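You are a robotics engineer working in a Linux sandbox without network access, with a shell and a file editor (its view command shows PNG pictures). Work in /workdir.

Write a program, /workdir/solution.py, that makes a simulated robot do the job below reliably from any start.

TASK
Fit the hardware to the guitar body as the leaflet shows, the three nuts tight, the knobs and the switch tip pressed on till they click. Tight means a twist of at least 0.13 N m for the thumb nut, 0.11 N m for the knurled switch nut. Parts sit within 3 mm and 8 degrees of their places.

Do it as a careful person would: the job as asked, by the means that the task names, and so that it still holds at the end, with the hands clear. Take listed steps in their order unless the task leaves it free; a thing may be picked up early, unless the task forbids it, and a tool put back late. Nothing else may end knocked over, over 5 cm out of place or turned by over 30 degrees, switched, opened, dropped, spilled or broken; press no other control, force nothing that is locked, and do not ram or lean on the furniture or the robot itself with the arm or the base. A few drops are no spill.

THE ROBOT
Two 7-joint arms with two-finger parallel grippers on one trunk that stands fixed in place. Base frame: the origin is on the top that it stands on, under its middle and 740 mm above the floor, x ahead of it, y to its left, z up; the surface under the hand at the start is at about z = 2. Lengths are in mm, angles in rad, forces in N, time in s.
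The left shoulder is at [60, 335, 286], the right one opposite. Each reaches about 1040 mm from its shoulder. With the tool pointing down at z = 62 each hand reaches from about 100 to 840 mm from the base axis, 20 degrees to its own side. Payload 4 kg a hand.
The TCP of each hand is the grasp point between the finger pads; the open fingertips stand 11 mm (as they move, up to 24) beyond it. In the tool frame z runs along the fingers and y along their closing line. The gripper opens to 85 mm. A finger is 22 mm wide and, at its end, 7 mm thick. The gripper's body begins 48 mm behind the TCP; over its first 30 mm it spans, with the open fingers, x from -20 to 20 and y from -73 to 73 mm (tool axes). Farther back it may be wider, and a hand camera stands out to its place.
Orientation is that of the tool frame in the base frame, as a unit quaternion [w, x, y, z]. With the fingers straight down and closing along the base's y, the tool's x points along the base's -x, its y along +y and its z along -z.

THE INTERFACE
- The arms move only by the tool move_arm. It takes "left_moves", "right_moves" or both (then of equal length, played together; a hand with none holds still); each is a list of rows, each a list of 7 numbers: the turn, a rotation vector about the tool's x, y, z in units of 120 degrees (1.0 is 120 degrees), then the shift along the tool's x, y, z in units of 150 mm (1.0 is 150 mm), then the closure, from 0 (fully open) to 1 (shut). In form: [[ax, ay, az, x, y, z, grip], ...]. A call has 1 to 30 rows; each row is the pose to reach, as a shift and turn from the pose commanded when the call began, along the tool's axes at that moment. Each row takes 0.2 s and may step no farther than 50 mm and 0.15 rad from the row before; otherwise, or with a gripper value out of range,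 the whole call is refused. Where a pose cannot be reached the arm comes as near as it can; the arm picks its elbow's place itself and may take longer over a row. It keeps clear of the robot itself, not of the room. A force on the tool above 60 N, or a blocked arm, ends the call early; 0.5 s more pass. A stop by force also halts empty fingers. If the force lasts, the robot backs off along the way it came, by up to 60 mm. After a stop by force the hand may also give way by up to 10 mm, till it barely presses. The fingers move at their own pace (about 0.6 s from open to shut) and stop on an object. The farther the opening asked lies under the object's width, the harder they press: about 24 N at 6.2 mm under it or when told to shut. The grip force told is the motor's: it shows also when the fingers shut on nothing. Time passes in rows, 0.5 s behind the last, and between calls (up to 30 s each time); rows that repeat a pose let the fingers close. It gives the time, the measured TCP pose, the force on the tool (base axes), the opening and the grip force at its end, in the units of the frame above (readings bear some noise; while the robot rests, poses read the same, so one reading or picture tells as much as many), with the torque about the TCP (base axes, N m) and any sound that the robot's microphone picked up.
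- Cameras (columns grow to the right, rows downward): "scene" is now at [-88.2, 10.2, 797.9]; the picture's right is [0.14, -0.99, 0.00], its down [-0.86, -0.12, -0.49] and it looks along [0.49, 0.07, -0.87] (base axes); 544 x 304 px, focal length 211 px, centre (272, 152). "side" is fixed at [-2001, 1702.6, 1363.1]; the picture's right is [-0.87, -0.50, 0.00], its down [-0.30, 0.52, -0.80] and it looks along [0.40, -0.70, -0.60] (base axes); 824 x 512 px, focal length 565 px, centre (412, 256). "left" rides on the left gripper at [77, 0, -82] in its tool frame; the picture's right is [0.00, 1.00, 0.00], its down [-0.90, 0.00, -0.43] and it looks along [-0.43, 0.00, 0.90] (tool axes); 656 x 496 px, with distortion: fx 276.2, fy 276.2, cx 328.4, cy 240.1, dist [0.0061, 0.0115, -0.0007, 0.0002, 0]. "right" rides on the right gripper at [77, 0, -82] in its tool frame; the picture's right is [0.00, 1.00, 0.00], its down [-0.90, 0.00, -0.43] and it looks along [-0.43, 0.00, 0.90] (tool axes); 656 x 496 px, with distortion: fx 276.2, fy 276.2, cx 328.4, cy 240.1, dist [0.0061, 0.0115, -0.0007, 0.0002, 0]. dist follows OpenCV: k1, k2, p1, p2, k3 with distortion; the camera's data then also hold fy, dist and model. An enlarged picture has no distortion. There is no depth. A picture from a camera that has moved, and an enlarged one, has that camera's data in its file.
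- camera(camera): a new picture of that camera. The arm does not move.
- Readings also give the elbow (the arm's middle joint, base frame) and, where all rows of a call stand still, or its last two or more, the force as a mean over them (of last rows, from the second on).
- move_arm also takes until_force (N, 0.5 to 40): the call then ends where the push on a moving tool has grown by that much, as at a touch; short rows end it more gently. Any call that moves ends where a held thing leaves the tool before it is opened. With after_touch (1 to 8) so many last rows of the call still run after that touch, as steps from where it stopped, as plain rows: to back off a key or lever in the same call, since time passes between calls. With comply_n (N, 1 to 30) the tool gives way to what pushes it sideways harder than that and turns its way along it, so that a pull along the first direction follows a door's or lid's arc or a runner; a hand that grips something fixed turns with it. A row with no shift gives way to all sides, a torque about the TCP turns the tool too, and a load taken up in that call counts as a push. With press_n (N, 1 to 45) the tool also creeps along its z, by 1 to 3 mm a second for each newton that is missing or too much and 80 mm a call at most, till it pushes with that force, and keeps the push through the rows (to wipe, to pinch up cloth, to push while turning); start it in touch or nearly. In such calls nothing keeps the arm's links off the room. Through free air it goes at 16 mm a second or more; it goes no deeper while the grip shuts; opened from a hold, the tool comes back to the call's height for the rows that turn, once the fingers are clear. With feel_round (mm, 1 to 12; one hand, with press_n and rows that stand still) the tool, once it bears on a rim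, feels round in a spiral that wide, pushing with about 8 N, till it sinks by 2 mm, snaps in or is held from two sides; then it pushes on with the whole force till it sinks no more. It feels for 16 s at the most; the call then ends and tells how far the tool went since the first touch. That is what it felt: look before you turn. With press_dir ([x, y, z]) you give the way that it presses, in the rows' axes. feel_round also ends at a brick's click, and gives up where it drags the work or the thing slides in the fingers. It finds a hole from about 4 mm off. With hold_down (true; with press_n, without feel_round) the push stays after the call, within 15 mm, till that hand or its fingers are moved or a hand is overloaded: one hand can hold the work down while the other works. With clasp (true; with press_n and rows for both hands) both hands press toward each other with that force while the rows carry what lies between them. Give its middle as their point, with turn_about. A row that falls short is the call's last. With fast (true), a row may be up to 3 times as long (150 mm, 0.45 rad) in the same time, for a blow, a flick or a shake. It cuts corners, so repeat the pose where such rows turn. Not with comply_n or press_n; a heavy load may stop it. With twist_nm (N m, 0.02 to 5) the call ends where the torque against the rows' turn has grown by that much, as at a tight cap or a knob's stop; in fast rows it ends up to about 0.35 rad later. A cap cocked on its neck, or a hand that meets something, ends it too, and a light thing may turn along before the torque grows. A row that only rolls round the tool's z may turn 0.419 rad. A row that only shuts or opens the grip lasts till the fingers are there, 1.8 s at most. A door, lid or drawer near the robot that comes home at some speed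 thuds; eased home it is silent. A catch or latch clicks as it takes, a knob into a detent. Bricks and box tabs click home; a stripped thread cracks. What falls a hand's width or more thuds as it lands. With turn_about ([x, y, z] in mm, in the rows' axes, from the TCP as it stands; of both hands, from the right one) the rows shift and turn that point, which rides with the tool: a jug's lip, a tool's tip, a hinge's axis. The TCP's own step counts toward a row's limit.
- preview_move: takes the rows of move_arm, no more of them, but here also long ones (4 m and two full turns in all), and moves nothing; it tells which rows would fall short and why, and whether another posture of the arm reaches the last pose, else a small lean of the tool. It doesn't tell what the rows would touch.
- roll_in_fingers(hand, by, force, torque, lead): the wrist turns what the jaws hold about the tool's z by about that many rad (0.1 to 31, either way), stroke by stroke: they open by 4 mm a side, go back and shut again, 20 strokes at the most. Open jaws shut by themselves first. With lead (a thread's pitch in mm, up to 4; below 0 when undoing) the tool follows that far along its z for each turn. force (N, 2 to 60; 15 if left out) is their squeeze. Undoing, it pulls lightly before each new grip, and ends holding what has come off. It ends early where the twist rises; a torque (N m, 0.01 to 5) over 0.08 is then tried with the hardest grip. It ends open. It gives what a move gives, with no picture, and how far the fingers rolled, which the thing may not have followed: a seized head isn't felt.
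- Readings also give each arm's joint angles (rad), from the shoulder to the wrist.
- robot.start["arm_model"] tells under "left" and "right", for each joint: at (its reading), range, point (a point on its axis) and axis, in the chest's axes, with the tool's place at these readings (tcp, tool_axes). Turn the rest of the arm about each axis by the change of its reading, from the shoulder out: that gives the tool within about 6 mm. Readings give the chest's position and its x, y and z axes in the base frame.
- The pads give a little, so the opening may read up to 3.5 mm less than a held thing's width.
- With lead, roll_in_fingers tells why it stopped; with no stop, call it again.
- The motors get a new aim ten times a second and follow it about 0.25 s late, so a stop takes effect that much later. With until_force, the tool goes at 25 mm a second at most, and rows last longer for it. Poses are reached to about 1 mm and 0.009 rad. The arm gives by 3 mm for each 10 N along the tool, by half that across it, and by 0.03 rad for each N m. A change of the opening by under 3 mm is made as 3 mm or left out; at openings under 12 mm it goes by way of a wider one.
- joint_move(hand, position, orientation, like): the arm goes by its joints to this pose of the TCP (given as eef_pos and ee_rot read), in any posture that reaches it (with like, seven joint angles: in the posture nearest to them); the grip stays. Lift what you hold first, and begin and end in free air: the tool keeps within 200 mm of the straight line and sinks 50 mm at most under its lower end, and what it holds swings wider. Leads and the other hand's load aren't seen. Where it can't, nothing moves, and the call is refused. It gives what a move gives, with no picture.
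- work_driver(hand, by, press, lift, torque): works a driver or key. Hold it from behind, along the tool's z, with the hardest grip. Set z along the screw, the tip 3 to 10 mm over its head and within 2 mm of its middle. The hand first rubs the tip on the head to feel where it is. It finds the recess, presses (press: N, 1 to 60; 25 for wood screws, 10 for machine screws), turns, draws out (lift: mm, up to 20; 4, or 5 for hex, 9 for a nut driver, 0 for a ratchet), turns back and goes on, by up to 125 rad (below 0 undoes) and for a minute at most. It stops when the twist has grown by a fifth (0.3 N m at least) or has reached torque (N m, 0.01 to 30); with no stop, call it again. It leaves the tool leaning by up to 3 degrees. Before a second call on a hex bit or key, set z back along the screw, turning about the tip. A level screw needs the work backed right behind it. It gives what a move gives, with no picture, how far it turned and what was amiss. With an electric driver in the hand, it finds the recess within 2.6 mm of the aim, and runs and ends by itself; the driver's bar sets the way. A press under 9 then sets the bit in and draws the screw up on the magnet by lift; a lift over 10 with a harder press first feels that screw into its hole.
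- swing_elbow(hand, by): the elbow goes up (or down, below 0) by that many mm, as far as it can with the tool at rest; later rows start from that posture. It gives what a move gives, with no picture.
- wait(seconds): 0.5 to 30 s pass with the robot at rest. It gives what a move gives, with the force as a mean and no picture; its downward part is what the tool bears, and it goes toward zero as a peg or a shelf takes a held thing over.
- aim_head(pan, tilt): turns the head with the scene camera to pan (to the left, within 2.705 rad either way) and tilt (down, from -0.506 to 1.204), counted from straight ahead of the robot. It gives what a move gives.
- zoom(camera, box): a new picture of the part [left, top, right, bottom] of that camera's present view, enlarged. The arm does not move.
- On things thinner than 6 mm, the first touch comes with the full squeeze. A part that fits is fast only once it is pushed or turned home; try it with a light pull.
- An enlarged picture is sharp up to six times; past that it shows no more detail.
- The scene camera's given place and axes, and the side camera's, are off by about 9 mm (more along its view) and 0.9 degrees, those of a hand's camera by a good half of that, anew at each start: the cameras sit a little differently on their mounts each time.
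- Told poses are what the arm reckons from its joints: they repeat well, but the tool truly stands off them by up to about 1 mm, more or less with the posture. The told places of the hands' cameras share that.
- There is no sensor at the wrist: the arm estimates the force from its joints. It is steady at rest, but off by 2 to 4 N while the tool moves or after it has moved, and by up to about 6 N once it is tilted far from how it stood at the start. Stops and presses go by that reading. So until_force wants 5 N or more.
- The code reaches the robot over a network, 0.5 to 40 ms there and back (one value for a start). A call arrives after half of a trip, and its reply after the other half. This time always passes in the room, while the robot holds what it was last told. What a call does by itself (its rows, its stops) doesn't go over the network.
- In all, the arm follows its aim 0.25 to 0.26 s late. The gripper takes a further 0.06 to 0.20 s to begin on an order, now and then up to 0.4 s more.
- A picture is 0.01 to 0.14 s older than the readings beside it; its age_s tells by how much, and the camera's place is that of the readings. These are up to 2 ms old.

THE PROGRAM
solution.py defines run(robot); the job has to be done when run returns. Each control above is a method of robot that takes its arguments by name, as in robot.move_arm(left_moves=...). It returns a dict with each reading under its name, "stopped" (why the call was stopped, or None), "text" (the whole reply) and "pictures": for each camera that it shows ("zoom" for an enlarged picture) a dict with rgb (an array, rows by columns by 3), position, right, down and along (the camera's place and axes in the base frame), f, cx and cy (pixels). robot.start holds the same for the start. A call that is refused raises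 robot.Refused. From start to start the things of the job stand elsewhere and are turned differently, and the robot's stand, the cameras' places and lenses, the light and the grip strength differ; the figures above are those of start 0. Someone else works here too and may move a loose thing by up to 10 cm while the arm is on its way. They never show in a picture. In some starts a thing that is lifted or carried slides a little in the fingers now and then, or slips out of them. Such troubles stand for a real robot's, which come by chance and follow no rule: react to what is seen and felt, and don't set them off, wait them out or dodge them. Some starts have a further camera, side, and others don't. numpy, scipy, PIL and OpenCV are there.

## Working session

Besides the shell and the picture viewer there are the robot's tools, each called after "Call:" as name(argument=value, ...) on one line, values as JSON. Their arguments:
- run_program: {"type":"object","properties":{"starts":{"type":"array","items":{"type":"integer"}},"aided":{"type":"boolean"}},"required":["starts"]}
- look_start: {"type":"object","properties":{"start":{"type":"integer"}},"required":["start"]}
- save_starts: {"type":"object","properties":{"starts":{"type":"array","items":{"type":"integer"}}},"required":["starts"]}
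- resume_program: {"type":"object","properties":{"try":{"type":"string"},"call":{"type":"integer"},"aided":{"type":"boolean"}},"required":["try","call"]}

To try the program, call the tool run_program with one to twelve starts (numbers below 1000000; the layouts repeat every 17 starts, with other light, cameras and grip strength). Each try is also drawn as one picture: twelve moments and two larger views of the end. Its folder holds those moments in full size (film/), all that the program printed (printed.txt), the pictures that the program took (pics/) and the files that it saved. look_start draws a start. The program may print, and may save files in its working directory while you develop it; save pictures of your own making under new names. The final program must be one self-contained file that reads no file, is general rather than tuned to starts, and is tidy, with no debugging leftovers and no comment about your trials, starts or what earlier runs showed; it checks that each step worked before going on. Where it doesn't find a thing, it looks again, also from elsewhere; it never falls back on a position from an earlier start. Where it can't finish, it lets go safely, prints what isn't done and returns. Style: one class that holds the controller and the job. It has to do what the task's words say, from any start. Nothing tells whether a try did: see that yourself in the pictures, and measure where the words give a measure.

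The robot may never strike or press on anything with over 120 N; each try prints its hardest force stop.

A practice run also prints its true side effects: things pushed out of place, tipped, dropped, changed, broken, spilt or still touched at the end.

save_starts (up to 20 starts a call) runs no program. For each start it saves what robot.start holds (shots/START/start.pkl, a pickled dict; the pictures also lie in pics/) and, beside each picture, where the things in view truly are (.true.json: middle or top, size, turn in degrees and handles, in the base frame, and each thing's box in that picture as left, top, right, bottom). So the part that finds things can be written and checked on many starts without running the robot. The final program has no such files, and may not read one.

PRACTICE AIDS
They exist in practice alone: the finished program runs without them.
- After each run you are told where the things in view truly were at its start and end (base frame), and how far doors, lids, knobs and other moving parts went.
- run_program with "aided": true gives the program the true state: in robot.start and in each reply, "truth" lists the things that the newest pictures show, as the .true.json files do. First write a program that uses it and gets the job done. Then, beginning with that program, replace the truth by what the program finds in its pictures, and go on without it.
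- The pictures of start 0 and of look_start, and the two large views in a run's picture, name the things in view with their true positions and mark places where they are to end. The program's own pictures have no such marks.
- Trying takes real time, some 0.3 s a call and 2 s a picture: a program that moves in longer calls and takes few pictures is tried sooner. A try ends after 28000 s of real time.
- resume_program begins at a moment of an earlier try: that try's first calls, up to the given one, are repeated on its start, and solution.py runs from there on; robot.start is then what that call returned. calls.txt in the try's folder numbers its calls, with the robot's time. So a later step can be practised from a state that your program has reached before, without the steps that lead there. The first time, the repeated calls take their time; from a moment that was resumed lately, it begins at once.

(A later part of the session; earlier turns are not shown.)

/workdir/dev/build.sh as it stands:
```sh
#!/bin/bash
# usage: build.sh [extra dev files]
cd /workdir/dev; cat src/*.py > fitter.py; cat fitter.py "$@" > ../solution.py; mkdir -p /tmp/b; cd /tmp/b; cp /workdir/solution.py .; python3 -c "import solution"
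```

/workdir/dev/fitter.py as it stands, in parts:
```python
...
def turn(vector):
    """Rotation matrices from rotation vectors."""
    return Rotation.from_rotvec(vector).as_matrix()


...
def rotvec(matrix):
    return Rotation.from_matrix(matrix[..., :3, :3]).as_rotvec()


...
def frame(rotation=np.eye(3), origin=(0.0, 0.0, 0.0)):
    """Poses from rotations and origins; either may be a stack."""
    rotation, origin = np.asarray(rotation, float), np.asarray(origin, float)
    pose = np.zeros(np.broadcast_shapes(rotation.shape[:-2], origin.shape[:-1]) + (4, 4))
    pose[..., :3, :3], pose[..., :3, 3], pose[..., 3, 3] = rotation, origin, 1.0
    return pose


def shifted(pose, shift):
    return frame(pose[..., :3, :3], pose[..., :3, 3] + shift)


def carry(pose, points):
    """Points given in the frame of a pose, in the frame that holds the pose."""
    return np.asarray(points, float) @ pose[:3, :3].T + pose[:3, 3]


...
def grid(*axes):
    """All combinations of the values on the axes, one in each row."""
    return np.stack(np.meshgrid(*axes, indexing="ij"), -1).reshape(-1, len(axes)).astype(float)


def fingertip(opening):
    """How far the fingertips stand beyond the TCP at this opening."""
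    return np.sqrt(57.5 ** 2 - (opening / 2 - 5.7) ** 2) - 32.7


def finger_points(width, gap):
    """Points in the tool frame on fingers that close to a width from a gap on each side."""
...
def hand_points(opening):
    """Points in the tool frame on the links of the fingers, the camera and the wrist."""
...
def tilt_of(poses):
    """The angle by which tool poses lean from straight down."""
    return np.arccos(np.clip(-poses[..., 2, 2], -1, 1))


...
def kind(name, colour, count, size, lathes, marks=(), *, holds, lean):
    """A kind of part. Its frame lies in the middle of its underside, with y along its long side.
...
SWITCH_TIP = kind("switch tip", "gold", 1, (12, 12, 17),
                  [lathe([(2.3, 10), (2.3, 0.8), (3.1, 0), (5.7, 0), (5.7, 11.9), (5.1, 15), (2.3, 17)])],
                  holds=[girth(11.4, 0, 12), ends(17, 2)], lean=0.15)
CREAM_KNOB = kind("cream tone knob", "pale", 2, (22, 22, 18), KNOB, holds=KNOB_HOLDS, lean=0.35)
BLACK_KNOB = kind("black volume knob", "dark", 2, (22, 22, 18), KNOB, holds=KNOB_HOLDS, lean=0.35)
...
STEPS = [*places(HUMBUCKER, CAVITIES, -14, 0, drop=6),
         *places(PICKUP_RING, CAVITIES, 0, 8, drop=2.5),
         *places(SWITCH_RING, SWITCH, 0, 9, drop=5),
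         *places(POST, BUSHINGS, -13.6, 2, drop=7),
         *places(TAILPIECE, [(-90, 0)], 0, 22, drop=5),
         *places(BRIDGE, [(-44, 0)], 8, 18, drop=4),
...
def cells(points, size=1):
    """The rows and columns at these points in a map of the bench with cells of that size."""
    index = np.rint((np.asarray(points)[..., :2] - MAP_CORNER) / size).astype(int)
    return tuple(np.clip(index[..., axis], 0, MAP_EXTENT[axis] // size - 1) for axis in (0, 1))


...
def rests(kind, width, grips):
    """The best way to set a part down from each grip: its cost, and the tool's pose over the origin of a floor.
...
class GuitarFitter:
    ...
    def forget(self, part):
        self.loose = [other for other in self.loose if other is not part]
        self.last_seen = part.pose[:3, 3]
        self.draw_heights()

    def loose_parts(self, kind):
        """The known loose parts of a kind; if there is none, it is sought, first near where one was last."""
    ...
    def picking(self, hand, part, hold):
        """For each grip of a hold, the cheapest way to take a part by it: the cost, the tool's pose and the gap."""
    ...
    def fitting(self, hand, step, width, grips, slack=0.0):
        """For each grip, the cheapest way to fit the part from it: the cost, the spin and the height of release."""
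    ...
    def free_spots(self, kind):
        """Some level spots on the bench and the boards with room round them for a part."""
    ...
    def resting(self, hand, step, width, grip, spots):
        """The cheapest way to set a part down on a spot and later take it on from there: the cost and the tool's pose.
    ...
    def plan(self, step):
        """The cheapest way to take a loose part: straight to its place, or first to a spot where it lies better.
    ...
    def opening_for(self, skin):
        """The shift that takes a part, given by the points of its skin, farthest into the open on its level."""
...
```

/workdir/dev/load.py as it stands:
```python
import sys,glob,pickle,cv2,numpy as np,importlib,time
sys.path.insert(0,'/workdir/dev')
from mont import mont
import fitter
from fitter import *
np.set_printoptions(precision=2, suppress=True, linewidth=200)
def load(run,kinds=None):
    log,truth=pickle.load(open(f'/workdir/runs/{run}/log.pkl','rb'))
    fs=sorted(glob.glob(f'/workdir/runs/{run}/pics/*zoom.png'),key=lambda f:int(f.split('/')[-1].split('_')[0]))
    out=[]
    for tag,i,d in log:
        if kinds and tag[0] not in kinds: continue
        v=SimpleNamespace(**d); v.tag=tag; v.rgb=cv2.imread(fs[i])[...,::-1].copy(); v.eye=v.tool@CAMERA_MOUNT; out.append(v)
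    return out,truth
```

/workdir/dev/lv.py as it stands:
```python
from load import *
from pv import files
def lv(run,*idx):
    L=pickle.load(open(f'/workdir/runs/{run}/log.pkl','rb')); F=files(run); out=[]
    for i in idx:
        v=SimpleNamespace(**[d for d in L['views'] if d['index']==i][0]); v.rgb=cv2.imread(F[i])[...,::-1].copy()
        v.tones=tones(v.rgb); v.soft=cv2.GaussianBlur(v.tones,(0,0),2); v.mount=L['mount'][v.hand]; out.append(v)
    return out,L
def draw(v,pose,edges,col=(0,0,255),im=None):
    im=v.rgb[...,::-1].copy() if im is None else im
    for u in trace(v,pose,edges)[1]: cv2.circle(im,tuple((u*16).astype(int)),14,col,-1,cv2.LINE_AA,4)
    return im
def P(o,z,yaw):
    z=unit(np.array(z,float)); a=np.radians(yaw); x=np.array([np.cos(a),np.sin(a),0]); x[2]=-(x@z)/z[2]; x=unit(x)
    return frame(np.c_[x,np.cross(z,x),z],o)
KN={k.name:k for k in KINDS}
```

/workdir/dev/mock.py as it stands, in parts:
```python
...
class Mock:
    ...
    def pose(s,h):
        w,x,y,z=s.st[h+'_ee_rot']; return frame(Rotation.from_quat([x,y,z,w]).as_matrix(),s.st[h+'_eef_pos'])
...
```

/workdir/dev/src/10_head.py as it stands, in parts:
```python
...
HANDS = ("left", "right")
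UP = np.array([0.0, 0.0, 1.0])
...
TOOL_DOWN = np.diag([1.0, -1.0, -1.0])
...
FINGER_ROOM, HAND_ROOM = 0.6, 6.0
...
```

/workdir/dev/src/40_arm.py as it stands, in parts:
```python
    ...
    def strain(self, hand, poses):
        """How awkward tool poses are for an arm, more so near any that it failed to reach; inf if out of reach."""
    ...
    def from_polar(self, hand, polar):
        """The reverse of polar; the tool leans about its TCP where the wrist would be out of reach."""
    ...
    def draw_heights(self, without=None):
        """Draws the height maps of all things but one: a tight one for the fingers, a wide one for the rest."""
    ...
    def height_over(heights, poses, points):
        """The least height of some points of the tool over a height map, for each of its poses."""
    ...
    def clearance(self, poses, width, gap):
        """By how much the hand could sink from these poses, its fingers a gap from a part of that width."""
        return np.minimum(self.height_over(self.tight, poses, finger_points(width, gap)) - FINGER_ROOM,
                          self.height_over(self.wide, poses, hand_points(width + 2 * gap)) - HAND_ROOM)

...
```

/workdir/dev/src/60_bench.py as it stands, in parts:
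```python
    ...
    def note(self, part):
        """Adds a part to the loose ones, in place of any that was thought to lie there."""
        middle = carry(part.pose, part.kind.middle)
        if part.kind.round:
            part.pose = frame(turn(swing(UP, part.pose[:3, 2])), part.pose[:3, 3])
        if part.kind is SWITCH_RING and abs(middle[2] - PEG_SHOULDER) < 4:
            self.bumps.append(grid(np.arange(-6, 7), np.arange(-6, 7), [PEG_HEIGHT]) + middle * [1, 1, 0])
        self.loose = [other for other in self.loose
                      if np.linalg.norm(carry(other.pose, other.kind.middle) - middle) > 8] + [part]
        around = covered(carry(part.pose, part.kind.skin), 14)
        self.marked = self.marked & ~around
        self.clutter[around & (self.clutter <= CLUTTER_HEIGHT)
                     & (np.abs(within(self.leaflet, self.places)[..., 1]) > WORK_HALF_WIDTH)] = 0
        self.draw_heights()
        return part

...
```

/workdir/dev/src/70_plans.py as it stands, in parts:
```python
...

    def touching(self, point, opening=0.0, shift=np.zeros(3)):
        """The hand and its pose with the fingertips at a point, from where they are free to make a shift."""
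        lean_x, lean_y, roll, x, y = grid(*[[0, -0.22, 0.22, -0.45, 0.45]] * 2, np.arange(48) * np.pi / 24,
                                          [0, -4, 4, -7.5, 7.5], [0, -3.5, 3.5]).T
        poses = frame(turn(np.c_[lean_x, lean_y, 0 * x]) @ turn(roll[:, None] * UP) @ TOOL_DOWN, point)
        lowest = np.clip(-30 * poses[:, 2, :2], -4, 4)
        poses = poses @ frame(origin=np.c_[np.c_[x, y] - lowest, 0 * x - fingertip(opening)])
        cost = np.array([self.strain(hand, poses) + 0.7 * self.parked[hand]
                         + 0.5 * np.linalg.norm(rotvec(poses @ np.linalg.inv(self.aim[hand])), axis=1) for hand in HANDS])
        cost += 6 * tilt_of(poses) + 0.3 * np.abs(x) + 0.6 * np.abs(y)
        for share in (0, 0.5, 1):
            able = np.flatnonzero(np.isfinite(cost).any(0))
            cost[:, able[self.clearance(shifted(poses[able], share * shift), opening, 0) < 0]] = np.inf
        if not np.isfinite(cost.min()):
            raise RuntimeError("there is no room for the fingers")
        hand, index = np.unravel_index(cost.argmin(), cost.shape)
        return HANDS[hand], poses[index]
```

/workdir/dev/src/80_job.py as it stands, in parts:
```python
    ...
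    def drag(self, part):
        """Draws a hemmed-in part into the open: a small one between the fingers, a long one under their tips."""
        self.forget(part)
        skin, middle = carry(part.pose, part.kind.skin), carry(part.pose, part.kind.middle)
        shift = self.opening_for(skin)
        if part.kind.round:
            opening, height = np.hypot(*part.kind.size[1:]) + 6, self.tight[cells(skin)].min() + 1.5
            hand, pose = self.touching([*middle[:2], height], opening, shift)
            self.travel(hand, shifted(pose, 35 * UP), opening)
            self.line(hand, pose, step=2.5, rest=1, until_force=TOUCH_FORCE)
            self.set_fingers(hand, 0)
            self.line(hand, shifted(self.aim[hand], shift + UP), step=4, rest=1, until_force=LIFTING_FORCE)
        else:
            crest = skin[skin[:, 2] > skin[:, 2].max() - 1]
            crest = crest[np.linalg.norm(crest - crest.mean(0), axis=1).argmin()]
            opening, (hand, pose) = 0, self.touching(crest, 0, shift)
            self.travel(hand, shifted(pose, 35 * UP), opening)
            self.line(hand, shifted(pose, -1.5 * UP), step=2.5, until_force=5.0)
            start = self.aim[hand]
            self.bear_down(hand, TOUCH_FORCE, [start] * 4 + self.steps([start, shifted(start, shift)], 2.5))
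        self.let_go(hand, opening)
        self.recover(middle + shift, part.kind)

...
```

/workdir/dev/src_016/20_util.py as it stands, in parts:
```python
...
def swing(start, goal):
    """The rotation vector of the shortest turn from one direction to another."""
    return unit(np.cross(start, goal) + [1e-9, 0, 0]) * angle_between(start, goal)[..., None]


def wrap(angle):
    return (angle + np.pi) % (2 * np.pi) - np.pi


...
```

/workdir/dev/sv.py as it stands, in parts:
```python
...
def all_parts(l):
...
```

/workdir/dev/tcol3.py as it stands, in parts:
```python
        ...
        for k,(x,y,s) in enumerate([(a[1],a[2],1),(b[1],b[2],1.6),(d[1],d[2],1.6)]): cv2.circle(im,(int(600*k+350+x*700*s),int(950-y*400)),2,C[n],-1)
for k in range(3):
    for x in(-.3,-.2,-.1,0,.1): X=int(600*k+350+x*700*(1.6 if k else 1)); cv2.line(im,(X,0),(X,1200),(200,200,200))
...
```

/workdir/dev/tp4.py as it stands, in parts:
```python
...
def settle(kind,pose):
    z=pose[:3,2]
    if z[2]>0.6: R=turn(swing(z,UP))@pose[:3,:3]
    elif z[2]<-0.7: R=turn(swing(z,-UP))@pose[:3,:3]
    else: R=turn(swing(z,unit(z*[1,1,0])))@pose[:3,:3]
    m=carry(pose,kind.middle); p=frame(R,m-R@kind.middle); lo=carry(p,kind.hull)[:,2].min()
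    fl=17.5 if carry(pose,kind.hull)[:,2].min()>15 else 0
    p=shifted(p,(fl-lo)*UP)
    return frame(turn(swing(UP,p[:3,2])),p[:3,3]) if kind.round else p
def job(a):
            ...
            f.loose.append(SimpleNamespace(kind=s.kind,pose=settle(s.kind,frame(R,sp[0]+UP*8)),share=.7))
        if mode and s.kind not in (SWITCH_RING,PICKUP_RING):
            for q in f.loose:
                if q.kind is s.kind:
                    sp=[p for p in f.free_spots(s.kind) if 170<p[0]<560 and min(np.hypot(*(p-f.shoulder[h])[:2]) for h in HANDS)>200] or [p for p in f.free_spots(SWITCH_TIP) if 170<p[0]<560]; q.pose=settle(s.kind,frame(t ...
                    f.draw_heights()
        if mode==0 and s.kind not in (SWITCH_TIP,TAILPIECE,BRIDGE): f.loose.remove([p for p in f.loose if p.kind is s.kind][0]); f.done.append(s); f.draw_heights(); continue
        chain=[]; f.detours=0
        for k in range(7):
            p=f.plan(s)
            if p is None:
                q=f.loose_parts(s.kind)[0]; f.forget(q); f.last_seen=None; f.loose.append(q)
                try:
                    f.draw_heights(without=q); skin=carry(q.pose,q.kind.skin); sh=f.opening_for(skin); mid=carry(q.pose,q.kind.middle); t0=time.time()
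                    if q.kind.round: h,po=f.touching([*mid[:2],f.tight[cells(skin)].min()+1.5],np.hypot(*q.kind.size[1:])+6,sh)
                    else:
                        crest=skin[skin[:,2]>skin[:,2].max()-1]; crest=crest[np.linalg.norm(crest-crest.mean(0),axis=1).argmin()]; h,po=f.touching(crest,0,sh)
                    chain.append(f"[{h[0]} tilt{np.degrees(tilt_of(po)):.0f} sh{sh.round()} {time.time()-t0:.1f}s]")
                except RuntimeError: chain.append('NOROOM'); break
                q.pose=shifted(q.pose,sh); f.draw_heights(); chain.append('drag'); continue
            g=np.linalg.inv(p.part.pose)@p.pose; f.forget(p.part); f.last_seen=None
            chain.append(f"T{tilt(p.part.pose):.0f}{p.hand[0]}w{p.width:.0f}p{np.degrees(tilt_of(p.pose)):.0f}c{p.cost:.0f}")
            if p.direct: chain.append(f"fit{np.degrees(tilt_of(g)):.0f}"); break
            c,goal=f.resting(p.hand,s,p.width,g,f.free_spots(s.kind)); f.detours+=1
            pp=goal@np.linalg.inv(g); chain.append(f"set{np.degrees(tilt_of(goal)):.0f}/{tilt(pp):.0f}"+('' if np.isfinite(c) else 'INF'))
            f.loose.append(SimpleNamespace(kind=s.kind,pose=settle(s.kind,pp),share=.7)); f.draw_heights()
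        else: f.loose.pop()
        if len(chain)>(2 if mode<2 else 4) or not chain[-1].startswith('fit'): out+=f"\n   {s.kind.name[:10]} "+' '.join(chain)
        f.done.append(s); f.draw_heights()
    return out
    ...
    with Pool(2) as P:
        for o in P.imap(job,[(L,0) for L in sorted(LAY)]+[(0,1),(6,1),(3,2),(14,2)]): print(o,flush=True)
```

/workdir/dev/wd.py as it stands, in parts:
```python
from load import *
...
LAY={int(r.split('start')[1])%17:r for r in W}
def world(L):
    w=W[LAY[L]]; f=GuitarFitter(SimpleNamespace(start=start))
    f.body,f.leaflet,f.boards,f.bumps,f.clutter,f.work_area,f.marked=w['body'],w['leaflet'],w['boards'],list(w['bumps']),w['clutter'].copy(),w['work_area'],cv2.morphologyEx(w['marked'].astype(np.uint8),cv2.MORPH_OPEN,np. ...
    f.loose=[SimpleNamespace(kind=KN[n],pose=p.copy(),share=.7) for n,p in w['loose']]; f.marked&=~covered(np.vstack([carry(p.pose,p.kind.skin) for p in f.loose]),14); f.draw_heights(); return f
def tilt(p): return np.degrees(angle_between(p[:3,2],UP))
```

```bash
cd /workdir/dev; export OMP_NUM_THREADS=1 OPENBLAS_NUM_THREADS=1; cat > t6.py <<'E'
from wd import *
f=world(4)
q=[p for p in f.loose if p.kind is SWITCH_TIP][0]
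f.loose=[q]; f.done=STEPS[:12]; f.draw_heights(without=q)
skin=carry(q.pose,q.kind.skin); sh=f.opening_for(skin); mid=carry(q.pose,q.kind.middle); print(sh)
op=np.hypot(*q.kind.size[1:])+6
point=[*mid[:2],f.tight[cells(skin)].min()+1.5]
for lim in ([0,-.22,.22,-.45,.45],[0,-.3,.3,-.6,.6]):
  for opening in (op,22,18):
    lean_x, lean_y, roll, x, y = grid(*[lim] * 2, np.arange(48) * np.pi / 24, [0, -4, 4, -7.5, 7.5], [0, -3.5, 3.5]).T
    poses = frame(turn(np.c_[lean_x, lean_y, 0 * x]) @ turn(roll[:, None] * UP) @ TOOL_DOWN, point)
    lowest = np.clip(-30 * poses[:, 2, :2], -4, 4)
    poses = poses @ frame(origin=np.c_[np.c_[x, y] - lowest, 0 * x - fingertip(opening)])
    a=f.height_over(f.tight, poses, finger_points(opening, 0)) - FINGER_ROOM
    b=f.height_over(f.wide, poses, hand_points(opening)) - HAND_ROOM
    st=np.min([f.strain(h,poses) for h in HANDS],0)
    print(lim[-1],opening,(a>0).sum(),(b>0).sum(),((a>0)&(b>0)).sum(),((a>0)&(b>0)&np.isfinite(st)).sum(), np.minimum(a,b).max())
E
python3 t6.py; python3 - <<'E'
import cv2
im=cv2.imread('/workdir/runs/022_start4/pics/000_right.png'); cv2.imwrite('/workdir/pics/a.png',cv2.resize(im,None,fx=1.5,fy=1.5))
E
```

```text
[  5.74 -13.86   0.  ]
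0.45 26.808652046684813 70 590 0 0 -3.8846221923828126
0.45 22 72 609 0 0 -3.8300682067871095
0.45 18 74 628 0 0 -3.524468994140625
0.6 26.808652046684813 58 988 0 0 -3.0524974822998048
0.6 22 60 1029 0 0 -3.0524974822998048
0.6 18 62 1060 0 0 -3.0524993896484376
```

View /workdir/pics/a.png

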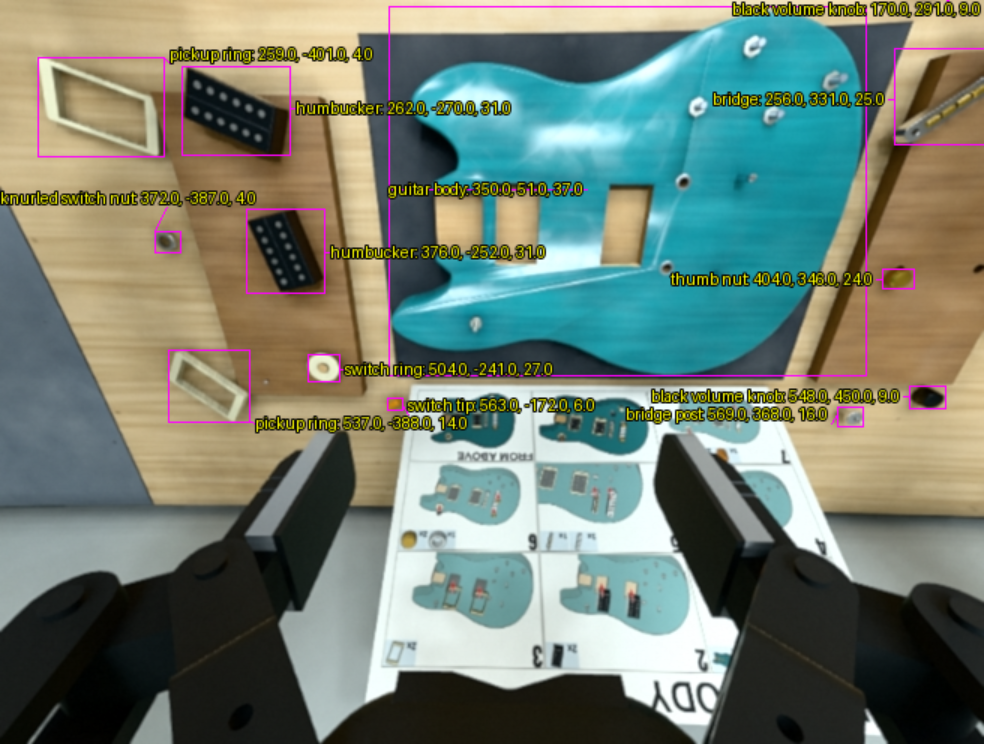

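```bash
cd /workdir/dev; export OMP_NUM_THREADS=1 OPENBLAS_NUM_THREADS=1; python3 - <<'E'
p='src/70_plans.py'; s=open(p).read()
a=s.index("    def touching(")
s=s[:a]+'''    def touching(self, point, opening=0.0, shift=np.zeros(3), slack=0.0):
        """The hand and its pose with the fingertips at a point, or up to the slack over it, and free to make a shift."""
        lean_x, lean_y, roll, x, y = grid(*[[0, -0.22, 0.22, -0.45, 0.45]] * 2, np.arange(48) * np.pi / 24,
                                          [0, -4, 4, -7.5, 7.5], [0, -3.5, 3.5]).T
        poses = frame(turn(np.c_[lean_x, lean_y, 0 * x]) @ turn(roll[:, None] * UP) @ TOOL_DOWN, point)
        lowest = np.clip(-30 * poses[:, 2, :2], -4, 4)
        poses = poses @ frame(origin=np.c_[np.c_[x, y] - lowest, 0 * x - fingertip(opening)])
        lift = np.zeros(len(poses))
        for share in (0, 0.5, 1):
            able = lift <= slack
            lift[able] = np.maximum(lift[able], -self.clearance(shifted(poses[able], share * shift), opening, 0))
        poses = shifted(poses, lift[:, None] * UP)
        cost = np.array([self.strain(hand, poses) + 0.7 * self.parked[hand]
                         + 0.5 * np.linalg.norm(rotvec(poses @ np.linalg.inv(self.aim[hand])), axis=1) for hand in HANDS])
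        cost += np.where(lift <= slack, lift, np.inf) + 6 * tilt_of(poses) + 0.3 * np.abs(x) + 0.6 * np.abs(y)
        if not np.isfinite(cost.min()):
            raise RuntimeError("there is no room for the fingers")
        hand, index = np.unravel_index(cost.argmin(), cost.shape)
        return HANDS[hand], poses[index]
'''
open(p,'w').write(s)
p='src/80_job.py'; s=open(p).read()
s=s.replace("hand, pose = self.touching([*middle[:2], height], opening, shift)","hand, pose = self.touching([*middle[:2], height], opening, shift, slack=5)")
open(p,'w').write(s)
s=open('tp4.py').read()
s=s.replace("np.hypot(*q.kind.size[1:])+6,sh)","np.hypot(*q.kind.size[1:])+6,sh,5)")
s=s.replace("for o in P.imap(job,[(L,0) for L in sorted(LAY)]+[(0,1),(6,1),(3,2),(14,2)])","for o in P.imap(job,eval(sys.argv[1]) if len(sys.argv)>1 else [(L,0) for L in sorted(LAY)]+[(0,1),(6,1),(3,2),(14,2)])")
open('tp4.py','w').write(s)
E
./build.sh logged.py; python3 tp4.py "[(4,0),(5,0)]"; grep -A12 "^attempt \[step12\]" ../runs/016_start358/log.txt | cut -c1-250 | grep -E "plan|= \{|pick" | head; grep "examined.*switch tip" ../runs/016_start358/log.txt | cut -c1-200
```

```text
L4 mode 0
   switch tip [r tilt26 sh[  6. -14.   0.] 0.5s] drag T89rw17p41c16 set0/90 T90lw11p30c12 fit60
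L5 mode 0
   tailpiece T90lw14p0c9 set46/44 T0rw20p0c1 fit0
   bridge T90lw11p0c8 set46/44 T0rw14p0c1 fit0
   switch tip [l tilt0 sh[-23.  10.   0.] 0.5s] drag T88lw17p3c13 set0/90 T90lw11p60c5 fit30
 plan [step12] #698 t1715.2 cpu111
  = {part={kind=switch tip pose=<[ 553.53 -105.11   -0.14] z[-0.01  0.    1.  ] yaw0.00> merit=38.009 share=0.714} hand=left width=11.4 pose=<[ 560.87 -105.04   25.7 ] z[ 0.01 -0.   -1.  ] yaw0.00> gap=6. direct=True cost=1.787}
 pick [{part={kind=switch tip pose=<[ 553.53 -105.11   -0.14] z[-0.01  0.    1.  ] yaw0.00> merit=38.009 share=0.714} hand=left width=11.4 pose=<[ 560.87 -105.04   25.7 ] z[ 0.01 -0.   -1.  ] yaw0.00> gap=6. direct=True cost=1.787}] #698 t1715.2 cpu1
    examined  est [ 553.48 -105.09    8.36] switch tip 0.71 z[-0.01  0.    1.  ]
```

```bash
cd /workdir/dev; export OMP_NUM_THREADS=1 OPENBLAS_NUM_THREADS=1; cat > t6.py <<'E'
from wd import *
from tp4 import settle
s=STEPS[12]
for L in sorted(LAY):
    f=world(L); f.done=STEPS[:12]; f.loose=[p for p in f.loose if p.kind in (CREAM_KNOB,BLACK_KNOB)]; f.draw_heights()
    hold=s.kind.holds[0]
    t=np.degrees(tilt_of(hold.grips)).round()
    out=[]
    for h in HANDS:
        c=f.fitting(h,s,hold.width,hold.grips)[0]+hold.cost
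        out.append(h[0]+' '+' '.join(f"{a}:{c[t==a].min():.1f}" for a in (30,40,50,60)))
    print(L,carry(f.body,[136,92,0]).round(),*out,sep=' | ')
f=world(1); f.done=STEPS[:12]; f.loose=[p for p in f.loose if p.kind in (CREAM_KNOB,BLACK_KNOB)]; f.draw_heights()
sp=f.free_spots(s.kind)
hold=s.kind.holds[1]
g=hold.grips[np.abs(hold.grips[:,2,2])<0.01][0]
for k in range(4):
  for h in HANDS:
    i=np.argmin(rests(s.kind,17,hold.grips)[0]+hold.cost); g=hold.grips[i]
    c,goal=f.resting(h,s,17,g,f.free_spots(s.kind)); pp=goal@np.linalg.inv(g)
    part=SimpleNamespace(kind=s.kind,pose=settle(s.kind,pp),share=.7)
    print(h,round(c,1),pp[:3,3].round(),pp[:3,2].round(2),end=' -> ')
    for h2 in HANDS:
        ho=s.kind.holds[0]; c1=f.picking(h2,part,ho)[0]+ho.cost; c2=f.fitting(h2,s,ho.width,ho.grips)[0]; i=np.argmin(c1+c2); print(h2,c1[i].round(1),c2[i].round(1),end='; ')
    print()
E
python3 t6.py
```

```text
0 | [ 457. -111.   45.] | l 30:1.9 40:2.2 50:2.8 60:3.7 | r 30:1.6 40:2.2 50:3.1 60:4.4
1 | [432.  91.  45.] | l 30:1.5 40:2.2 50:3.1 60:4.1 | r 30:1.8 40:2.1 50:2.9 60:4.1
2 | [ 459. -113.   46.] | l 30:1.9 40:2.2 50:2.8 60:3.7 | r 30:1.6 40:2.2 50:3.1 60:4.7
3 | [458. -10.  46.] | l 30:1.7 40:2.1 50:3.3 60:4.3 | r 30:1.6 40:2.3 50:3.6 60:4.6
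4 | [441. -70.  45.] | l 30:1.8 40:2.1 50:3.0 60:4.3 | r 30:1.5 40:2.2 50:3.1 60:4.5
5 | [437. -62.  44.] | l 30:1.7 40:2.1 50:3.2 60:4.4 | r 30:1.5 40:2.2 50:3.1 60:4.5
6 | [440. -15.  44.] | l 30:1.6 40:2.3 50:3.3 60:4.3 | r 30:1.6 40:2.3 50:3.6 60:4.7
7 | [ 458. -112.   46.] | l 30:1.9 40:2.2 50:2.8 60:3.7 | r 30:1.6 40:2.2 50:3.1 60:4.4
8 | [404.  81.  45.] | l 30:1.5 40:2.1 50:3.2 60:4.5 | r 30:1.7 40:2.1 50:3.3 60:4.4
9 | [ 458. -111.   45.] | l 30:1.9 40:2.2 50:2.8 60:3.7 | r 30:1.6 40:2.2 50:3.1 60:4.4
10 | [ 443. -215.   45.] | l 30:2.0 40:2.9 50:2.8 60:3.7 | r 30:1.6 40:2.3 50:3.0 60:4.2
11 | [ 457. -111.   45.] | l 30:1.9 40:2.2 50:2.8 60:3.7 | r 30:1.6 40:2.2 50:3.1 60:4.4
12 | [ 456. -111.   44.] | l 30:1.9 40:2.2 50:2.8 60:3.7 | r 30:1.6 40:2.2 50:3.1 60:4.4
14 | [  99. -682.   45.] | l 30:inf 40:inf 50:inf 60:inf | r 30:1.5 40:2.1 50:2.8 60:4.1
left 2.0 [ 420. -104.   23.] [-0.64  0.77  0.  ] -> left 6.8 3.3; right 7.4 3.2; 
right 1.0 [ 660. -136.    5.] [-0.98 -0.17  0.  ] -> left 7.4 4.9; right 9.6 4.9; 
left 2.1 [ 452. -136.   23.] [-0.64  0.77  0.  ] -> left 6.8 3.3; right 7.5 3.2; 
right 1.1 [132. 200.   5.] [ 0.17 -0.98  0.  ] -> left 7.1 6.2; right 7.4 5.1; 
left 1.9 [452. -88.  23.] [-0.34 -0.94  0.  ] -> left 6.4 4.9; right 7.0 5.1; 
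right 1.2 [116. 200.   5.] [ 0.17 -0.98  0.  ] -> left 7.2 6.2; right 7.3 5.1; 
left 1.9 [452. -88.  23.] [-0.34 -0.94  0.  ] -> left 6.4 4.9; right 7.0 5.1; 
right 1.0 [ 660. -184.    5.] [-0.98 -0.17  0.  ] -> left 7.8 4.9; right 10.1 4.9; 
```

```bash
cd /workdir/dev; export OMP_NUM_THREADS=1 OPENBLAS_NUM_THREADS=1; cat > t6.py <<'E'
from wd import *
from tp4 import settle
s=STEPS[12]
f=world(1); f.done=STEPS[:12]; f.loose=[p for p in f.loose if p.kind in (CREAM_KNOB,BLACK_KNOB)]; f.draw_heights()
sp=f.free_spots(s.kind); print(len(sp)); print(sp[:30].round().tolist())
part=SimpleNamespace(kind=s.kind,pose=settle(s.kind,frame(turn([np.pi/2,0,0]),[300,-100,30])),share=.7); f.loose.append(part); f.draw_heights()
for k in range(4):
    p=f.plan(s); g=np.linalg.inv(p.part.pose)@p.pose; f.forget(p.part); f.last_seen=None
    print(p.hand,p.width,p.cost,p.direct)
    c,goal=f.resting(p.hand,s,p.width,g,f.free_spots(s.kind)); f.detours+=1; pp=goal@np.linalg.inv(g)
    part=SimpleNamespace(kind=s.kind,pose=settle(s.kind,pp),share=.7)
    print(round(c,1),part.pose[:3,3].round(1),pp[:3,2].round(2),end=' -> ')
    for h2 in HANDS:
        ho=s.kind.holds[0]; c1,po,gp=f.picking(h2,part,ho); c2=f.fitting(h2,s,ho.width,ho.grips)[0]; i=np.argmin(c1+c2+ho.cost); print(h2,c1[i].round(1),ho.cost[i].round(1),c2[i].round(1),gp[i],np.degrees(tilt_of(po[i])).round(),f.strain(h2,po[i]).round(1),end='; ')
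    print()
    f.loose.append(part); f.draw_heights()
E
python3 t6.py
```

```text
100
[[116.0, 152.0, 0.0], [388.0, 520.0, 18.0], [660.0, -200.0, 0.0], [148.0, -72.0, 0.0], [164.0, 120.0, 0.0], [628.0, -136.0, 0.0], [180.0, -200.0, 0.0], [148.0, -168.0, 0.0], [116.0, 168.0, 0.0], [340.0, -104.0, 18.0], [84.0, -184.0, 0.0], [452.0, 504.0, 18.0], [132.0, 184.0, 0.0], [356.0, 648.0, 0.0], [388.0, -88.0, 18.0], [388.0, 536.0, 18.0], [612.0, 632.0, 0.0], [84.0, 520.0, 0.0], [628.0, 616.0, 0.0], [660.0, 616.0, 0.0], [420.0, -104.0, 18.0], [84.0, 168.0, 0.0], [324.0, -120.0, 18.0], [116.0, 72.0, 0.0], [148.0, 216.0, 0.0], [100.0, -184.0, 0.0], [116.0, 136.0, 0.0], [340.0, 680.0, 0.0], [404.0, 664.0, 0.0], [660.0, 552.0, 0.0]]
left 11.4 8.411514142711848 True
1.3 [132.  200.    4.9] [-0. -1.  0.] -> left 1.0 3.5 3.7 6.0 40.0 0.0; right 2.1 3.6 2.2 6.0 50.0 0.7; 
right 11.4 7.878530949533328 True
1.0 [100.  232.    4.9] [-0. -1.  0.] -> left 1.0 3.5 3.7 6.0 40.0 0.1; right 2.3 3.3 1.5 6.0 60.0 0.5; 
right 11.4 7.113773161127257 True
0.4 [403.2 -88.5  17.4] [-0.1  -0.06  0.99] -> left 0.0 0.4 0.0 6.0 0.0 0.0; right 0.0 0.4 0.0 6.0 0.0 0.0; 
right 11.4 0.44404185034330285 True
0.4 [452.  -88.   17.4] [0. 0. 1.] -> left 0.0 0.4 0.0 6.0 0.0 0.0; right 0.0 0.4 0.0 6.0 0.0 0.0; 
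```

```bash
cd /workdir/dev; export OMP_NUM_THREADS=1 OPENBLAS_NUM_THREADS=1; sed 's/chain.append(f"set{np.degrees(tilt_of(goal)):.0f}\/{tilt(pp):.0f}"/chain.append(f"set{np.degrees(tilt_of(goal)):.0f}\/{tilt(pp):.0f}@{pp[:3,3].round()}{pp[:3,2].round(1)}c{c:.1f}"/' tp4.py > tp6.py; python3 tp6.py "[(1,0),(0,1)]" | grep -E "L|tip"
```

```text
L1 mode 0
   switch tip T90rw17p0c13 set0/90@[132. 200.   5.][ 0.1 -1.   0. ]c1.3 T90rw17p0c16 set0/90@[ 660. -136.    5.][-1.  -0.1  0. ]c1.2 T90rw17p0c18 set0/90@[ 660. -184.    5.][-1.  -0.1  0. ]c1.1 T90rw17p0c19 set0/90@[ 660. -136.    5.][-1.  -0.1  0. ]c1.2 T90rw17p0c22 set0/90@[ 660. -200.    5.][-1.  -0.1  0. ]c1.1 T90rw17p0c23 set0/90@[132. 200.   5.][ 0.1 -1.   0. ]c1.3 T90rw17p0c26 set0/90@[116. 216.   5.][ 0.1 -1.   0. ]c1.1
L0 mode 1
   switch tip T90lw17p2c14 set0/90@[ 116. -216.    5.][0.1 1.  0. ]c1.2 T90lw17p0c15 set0/90@[ 276. -296.   23.][-0.4  0.9  0. ]c1.1 T90lw11p40c11 fit50
```

```bash
cd /workdir/dev; export OMP_NUM_THREADS=1 OPENBLAS_NUM_THREADS=1; python3 - <<'E'
s=open('tp6.py').read()
s=s.replace("            p=f.plan(s)\n","""            p=f.plan(s)
            if s.kind is SWITCH_TIP:
                part=f.loose_parts(s.kind)[0]; f.draw_heights(without=part); print([ (q.kind.name,q.pose[:3,3].round()) for q in f.loose], len(f.done))
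                for h2 in HANDS:
                    ho=s.kind.holds[0]; c1,po,gp=f.picking(h2,part,ho); c2=f.fitting(h2,s,ho.width,ho.grips)[0]; i=np.argmin(c1+c2+ho.cost); print(h2,c1[i].round(1),ho.cost[i].round(1),c2[i].round(1),gp[i],np.degrees(tilt_of(po[i])).round(),f.strain(h2,po[i]).round(1),c1.min(),c2.min(),end='; ')
                print(); f.draw_heights()
""").replace("range(7)","range(3)")
open('tp6.py','w').write(s)
E
python3 tp6.py "[(1,0)]"
```

```text
L1 mode 0
   switch tip T90rw17p0c13 set0/90@[ 660. -136.    5.][-1.  -0.1  0. ]c1.2 T90rw17p0c15 set0/90@[ 644. -168.    5.][-0.8 -0.6  0. ]c1.4 T90rw11p30c11 fit60
[('cream tone knob', array([200., 646.,  -0.])), ('cream tone knob', array([485., 445.,  18.])), ('black volume knob', array([464., 638.,  -1.])), ('black volume knob', array([296., 631.,  -1.])), ('switch tip', array([ 468., -136.,   22.]))] 12
left inf 3.7 inf 0.0 90.0 inf 0.14744925813985435 0.012362511942010494; right inf 3.7 inf 0.0 90.0 1.6 0.19970793703392842 0.00173258085469614; 
[('cream tone knob', array([200., 646.,  -0.])), ('cream tone knob', array([485., 445.,  18.])), ('black volume knob', array([464., 638.,  -1.])), ('black volume knob', array([296., 631.,  -1.])), ('switch tip', array([ 660., -136.,    5.]))] 12
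left inf 3.7 inf 0.0 90.0 inf 2.11835919778259 0.012362511942010494; right inf 3.7 inf 0.0 90.0 inf 0.5476513996414565 0.00173258085469614; 
[('cream tone knob', array([200., 646.,  -0.])), ('cream tone knob', array([485., 445.,  18.])), ('black volume knob', array([464., 638.,  -1.])), ('black volume knob', array([296., 631.,  -1.])), ('switch tip', array([ 644., -168.,    5.]))] 12
left inf 3.7 inf 0.0 90.0 inf 1.9272810937754359 0.012362511942010494; right 2.7 3.2 4.9 6.0 30.0 2.0 0.30427168742288196 0.00173258085469614; 
```

```bash
cd /workdir/dev; export OMP_NUM_THREADS=1 OPENBLAS_NUM_THREADS=1; python3 - <<'E'
p='src/60_bench.py'; s=open(p).read()
s=s.replace("""            part.pose = frame(turn(swing(UP, part.pose[:3, 2])), part.pose[:3, 3])
""","""            part.pose = squared(part.pose)
""")
open(p,'w').write(s)
p='src/20_util.py'; s=open(p).read()
s=s.replace('''def wrap(angle):''','''def squared(pose):
    """A pose turned about its own z till its y is level."""
    axis = pose[:3, 2]
    return frame(turn(swing(UP, axis)) @ turn(np.arctan2(axis[1], axis[0]) * UP), pose[:3, 3])


def wrap(angle):''')
open(p,'w').write(s)
s=open('tp4.py').read()
s=s.replace("return frame(turn(swing(UP,p[:3,2])),p[:3,3]) if kind.round else p","return squared(p) if kind.round else p")
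open('tp4.py','w').write(s)
s=open('wd.py').read()
s=s.replace("pose=p.copy()","pose=squared(p) if KN[n].round else p.copy()")
open('wd.py','w').write(s)
E
./build.sh logged.py; time python3 tp4.py "[(L,0) for L in (0,1,2,4,5,7,11,12,14)]+[(0,1)]"
```

```text
L0 mode 0
   switch tip T90lw17p0c13 set0/90 T90lw11p60c7 fit30
L1 mode 0
L2 mode 0
   switch tip T91lw17p15c17 set0/90 T90lw11p50c7 fit40
L4 mode 0
   switch tip [r tilt26 sh[  6. -14.   0.] 0.7s] drag T89rw17p40c16 set0/90 T90lw11p60c7 fit30
L5 mode 0
   tailpiece T90lw14p0c9 set46/44 T0rw20p0c1 fit0
   bridge T90lw11p0c8 set46/44 T0rw14p0c1 fit0
   switch tip [l tilt0 sh[-23.  10.   0.] 0.7s] drag T88lw17p2c13 set0/90 T90lw11p50c7 fit40
L7 mode 0
   tailpiece [l tilt0 sh[10. 23.  0.] 1.1s] drag T1lw20p1c1 fit0
   switch tip T86rw11p15c16 set0/90 T90lw11p60c7 fit30
L11 mode 0
L12 mode 0
L14 mode 0
   tailpiece T90rw14p1c8 set46/44 T0rw20p0c1 fit0
   switch tip T90rw17p35c18 set0/90 T90rw11p40c5 fit50
L0 mode 1
   humbucker T90rw70p30c7 set46/14 T0lw70p0c2 fit0
   humbucker T90rw70p20c6 set56/14 T0lw38p0c2 fit0
   bridge pos T90rw18p30c5 set60/0 T0lw18p0c0 fit0
   bridge pos T90lw18p30c6 set60/0 T0rw18p0c0 fit0
   tailpiece T90rw14p0c8 set46/44 T0lw20p0c1 fit0
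   bridge T90rw11p0c9 set46/44 T0rw14p0c1 fit0
   knurled sw T90rw19p20c6 set42/28 T0rw19p0c1 fit0
   thumb nut T90rw18p20c6 set54/16 T0lw18p0c1 fit0
   thumb nut T90lw18p20c7 set54/16 T0lw18p0c1 fit0
real	3m14.905s
user	4m11.384s
sys	0m3.213s
```

```bash
cd /workdir/dev; export OMP_NUM_THREADS=1 OPENBLAS_NUM_THREADS=1; cat > t6.py <<'E'
from wd import *
import sv
for L in sorted(LAY):
    f=world(L); f.loose=[]; out=f"L{L}"
    for i in range(12,17):
        s=STEPS[i]; f.done=STEPS[:i]; f.draw_heights()
        for h in HANDS: f.aim[h]=f.from_polar(h,[0,460,340,0,0,0])
        t0=time.time()
        try:
            h,po=f.touching(carry(f.body@s.home,s.kind.size[2]*UP)); out+=f" | {h[0]} t{np.degrees(tilt_of(po)):.0f} s{f.strain(h,po):.1f}"
        except RuntimeError: out+=" | NONE"
    print(out,f"{time.time()-t0:.1f}s")
for L in (0,8):
    f=world(L); tips=[p for p in sv.all_parts(L) if p.kind is SWITCH_TIP]
    for q in tips:
        q.pose=squared(q.pose); print(L,carry(q.pose,q.kind.middle),q.pose[:3,2])
        f.loose=[q]; f.done=STEPS[:12]; f.draw_heights(); p=f.plan(STEPS[12]); print(p and (p.hand,p.width,p.cost,p.direct,p.gap))
        f.draw_heights(without=q); skin=carry(q.pose,q.kind.skin); sh=f.opening_for(skin); mid=carry(q.pose,q.kind.middle)
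        h,po=f.touching([*mid[:2],f.tight[cells(skin)].min()+1.5],np.hypot(*q.kind.size[1:])+6,sh,5); print(sh,h,po)
E
python3 t6.py
```

```text
L0 | r t0 s0.1 | r t0 s0.1 | r t0 s0.1 | l t0 s0.1 | r t0 s0.1 1.9s
L1 | l t0 s0.1 | r t0 s0.1 | r t13 s0.1 | r t0 s0.1 | r t0 s0.7 1.7s
L2 | r t0 s0.0 | r t0 s0.1 | r t0 s0.1 | l t0 s0.1 | l t0 s0.1 2.0s
L3 | r t0 s0.1 | r t0 s0.1 | r t0 s0.1 | r t0 s0.1 | r t0 s0.1 1.9s
L4 | r t0 s0.1 | r t0 s0.1 | r t0 s0.1 | r t0 s0.1 | r t0 s0.1 1.8s
L5 | r t0 s0.1 | r t0 s0.1 | r t0 s0.1 | r t0 s0.1 | r t0 s0.1 1.7s
L6 | r t0 s0.1 | r t0 s0.1 | r t0 s0.1 | r t0 s0.1 | r t0 s0.1 1.8s
L7 | r t0 s0.1 | r t0 s0.1 | r t0 s0.1 | l t0 s0.1 | l t0 s0.1 1.6s
L8 | l t0 s0.1 | l t0 s0.1 | l t0 s0.1 | l t0 s0.1 | l t0 s0.1 1.8s
L9 | r t0 s0.1 | r t0 s0.1 | r t0 s0.1 | l t0 s0.1 | r t0 s0.1 2.0s
L10 | r t0 s0.0 | l t0 s0.1 | l t0 s0.1 | r t0 s0.1 | l t0 s0.1 1.6s
L11 | r t0 s0.1 | r t0 s0.1 | r t0 s0.1 | l t0 s0.1 | r t0 s0.1 1.9s
L12 | r t0 s0.1 | r t0 s0.1 | r t0 s0.1 | l t0 s0.1 | r t0 s0.1 2.0s
L14 | r t0 s0.1 | r t0 s0.2 | r t0 s0.0 | r t0 s0.3 | r t0 s0.1 1.7s
0 [ 451.8  -235.2     5.29] [ 0.96 -0.29  0.04]
None
[-17.68  17.68   0.  ] right [[  -0.     -1.      0.    451.8 ]
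 [  -0.98    0.      0.22 -232.69]
 [  -0.22    0.     -0.98   29.08]
 [   0.      0.      0.      1.  ]]
8 [ 331.   -235.4     5.66] [0.99 0.15 0.06]
None
[ 9.57 23.1   0.  ] left [[  -0.     -1.      0.    331.  ]
 [  -1.      0.      0.   -227.9 ]
 [   0.      0.     -1.     25.78]
 [   0.      0.      0.      1.  ]]
```

```bash
cd /workdir/dev; ./build.sh logged.py; cp -r src src_022
```

```text
(no output)
```

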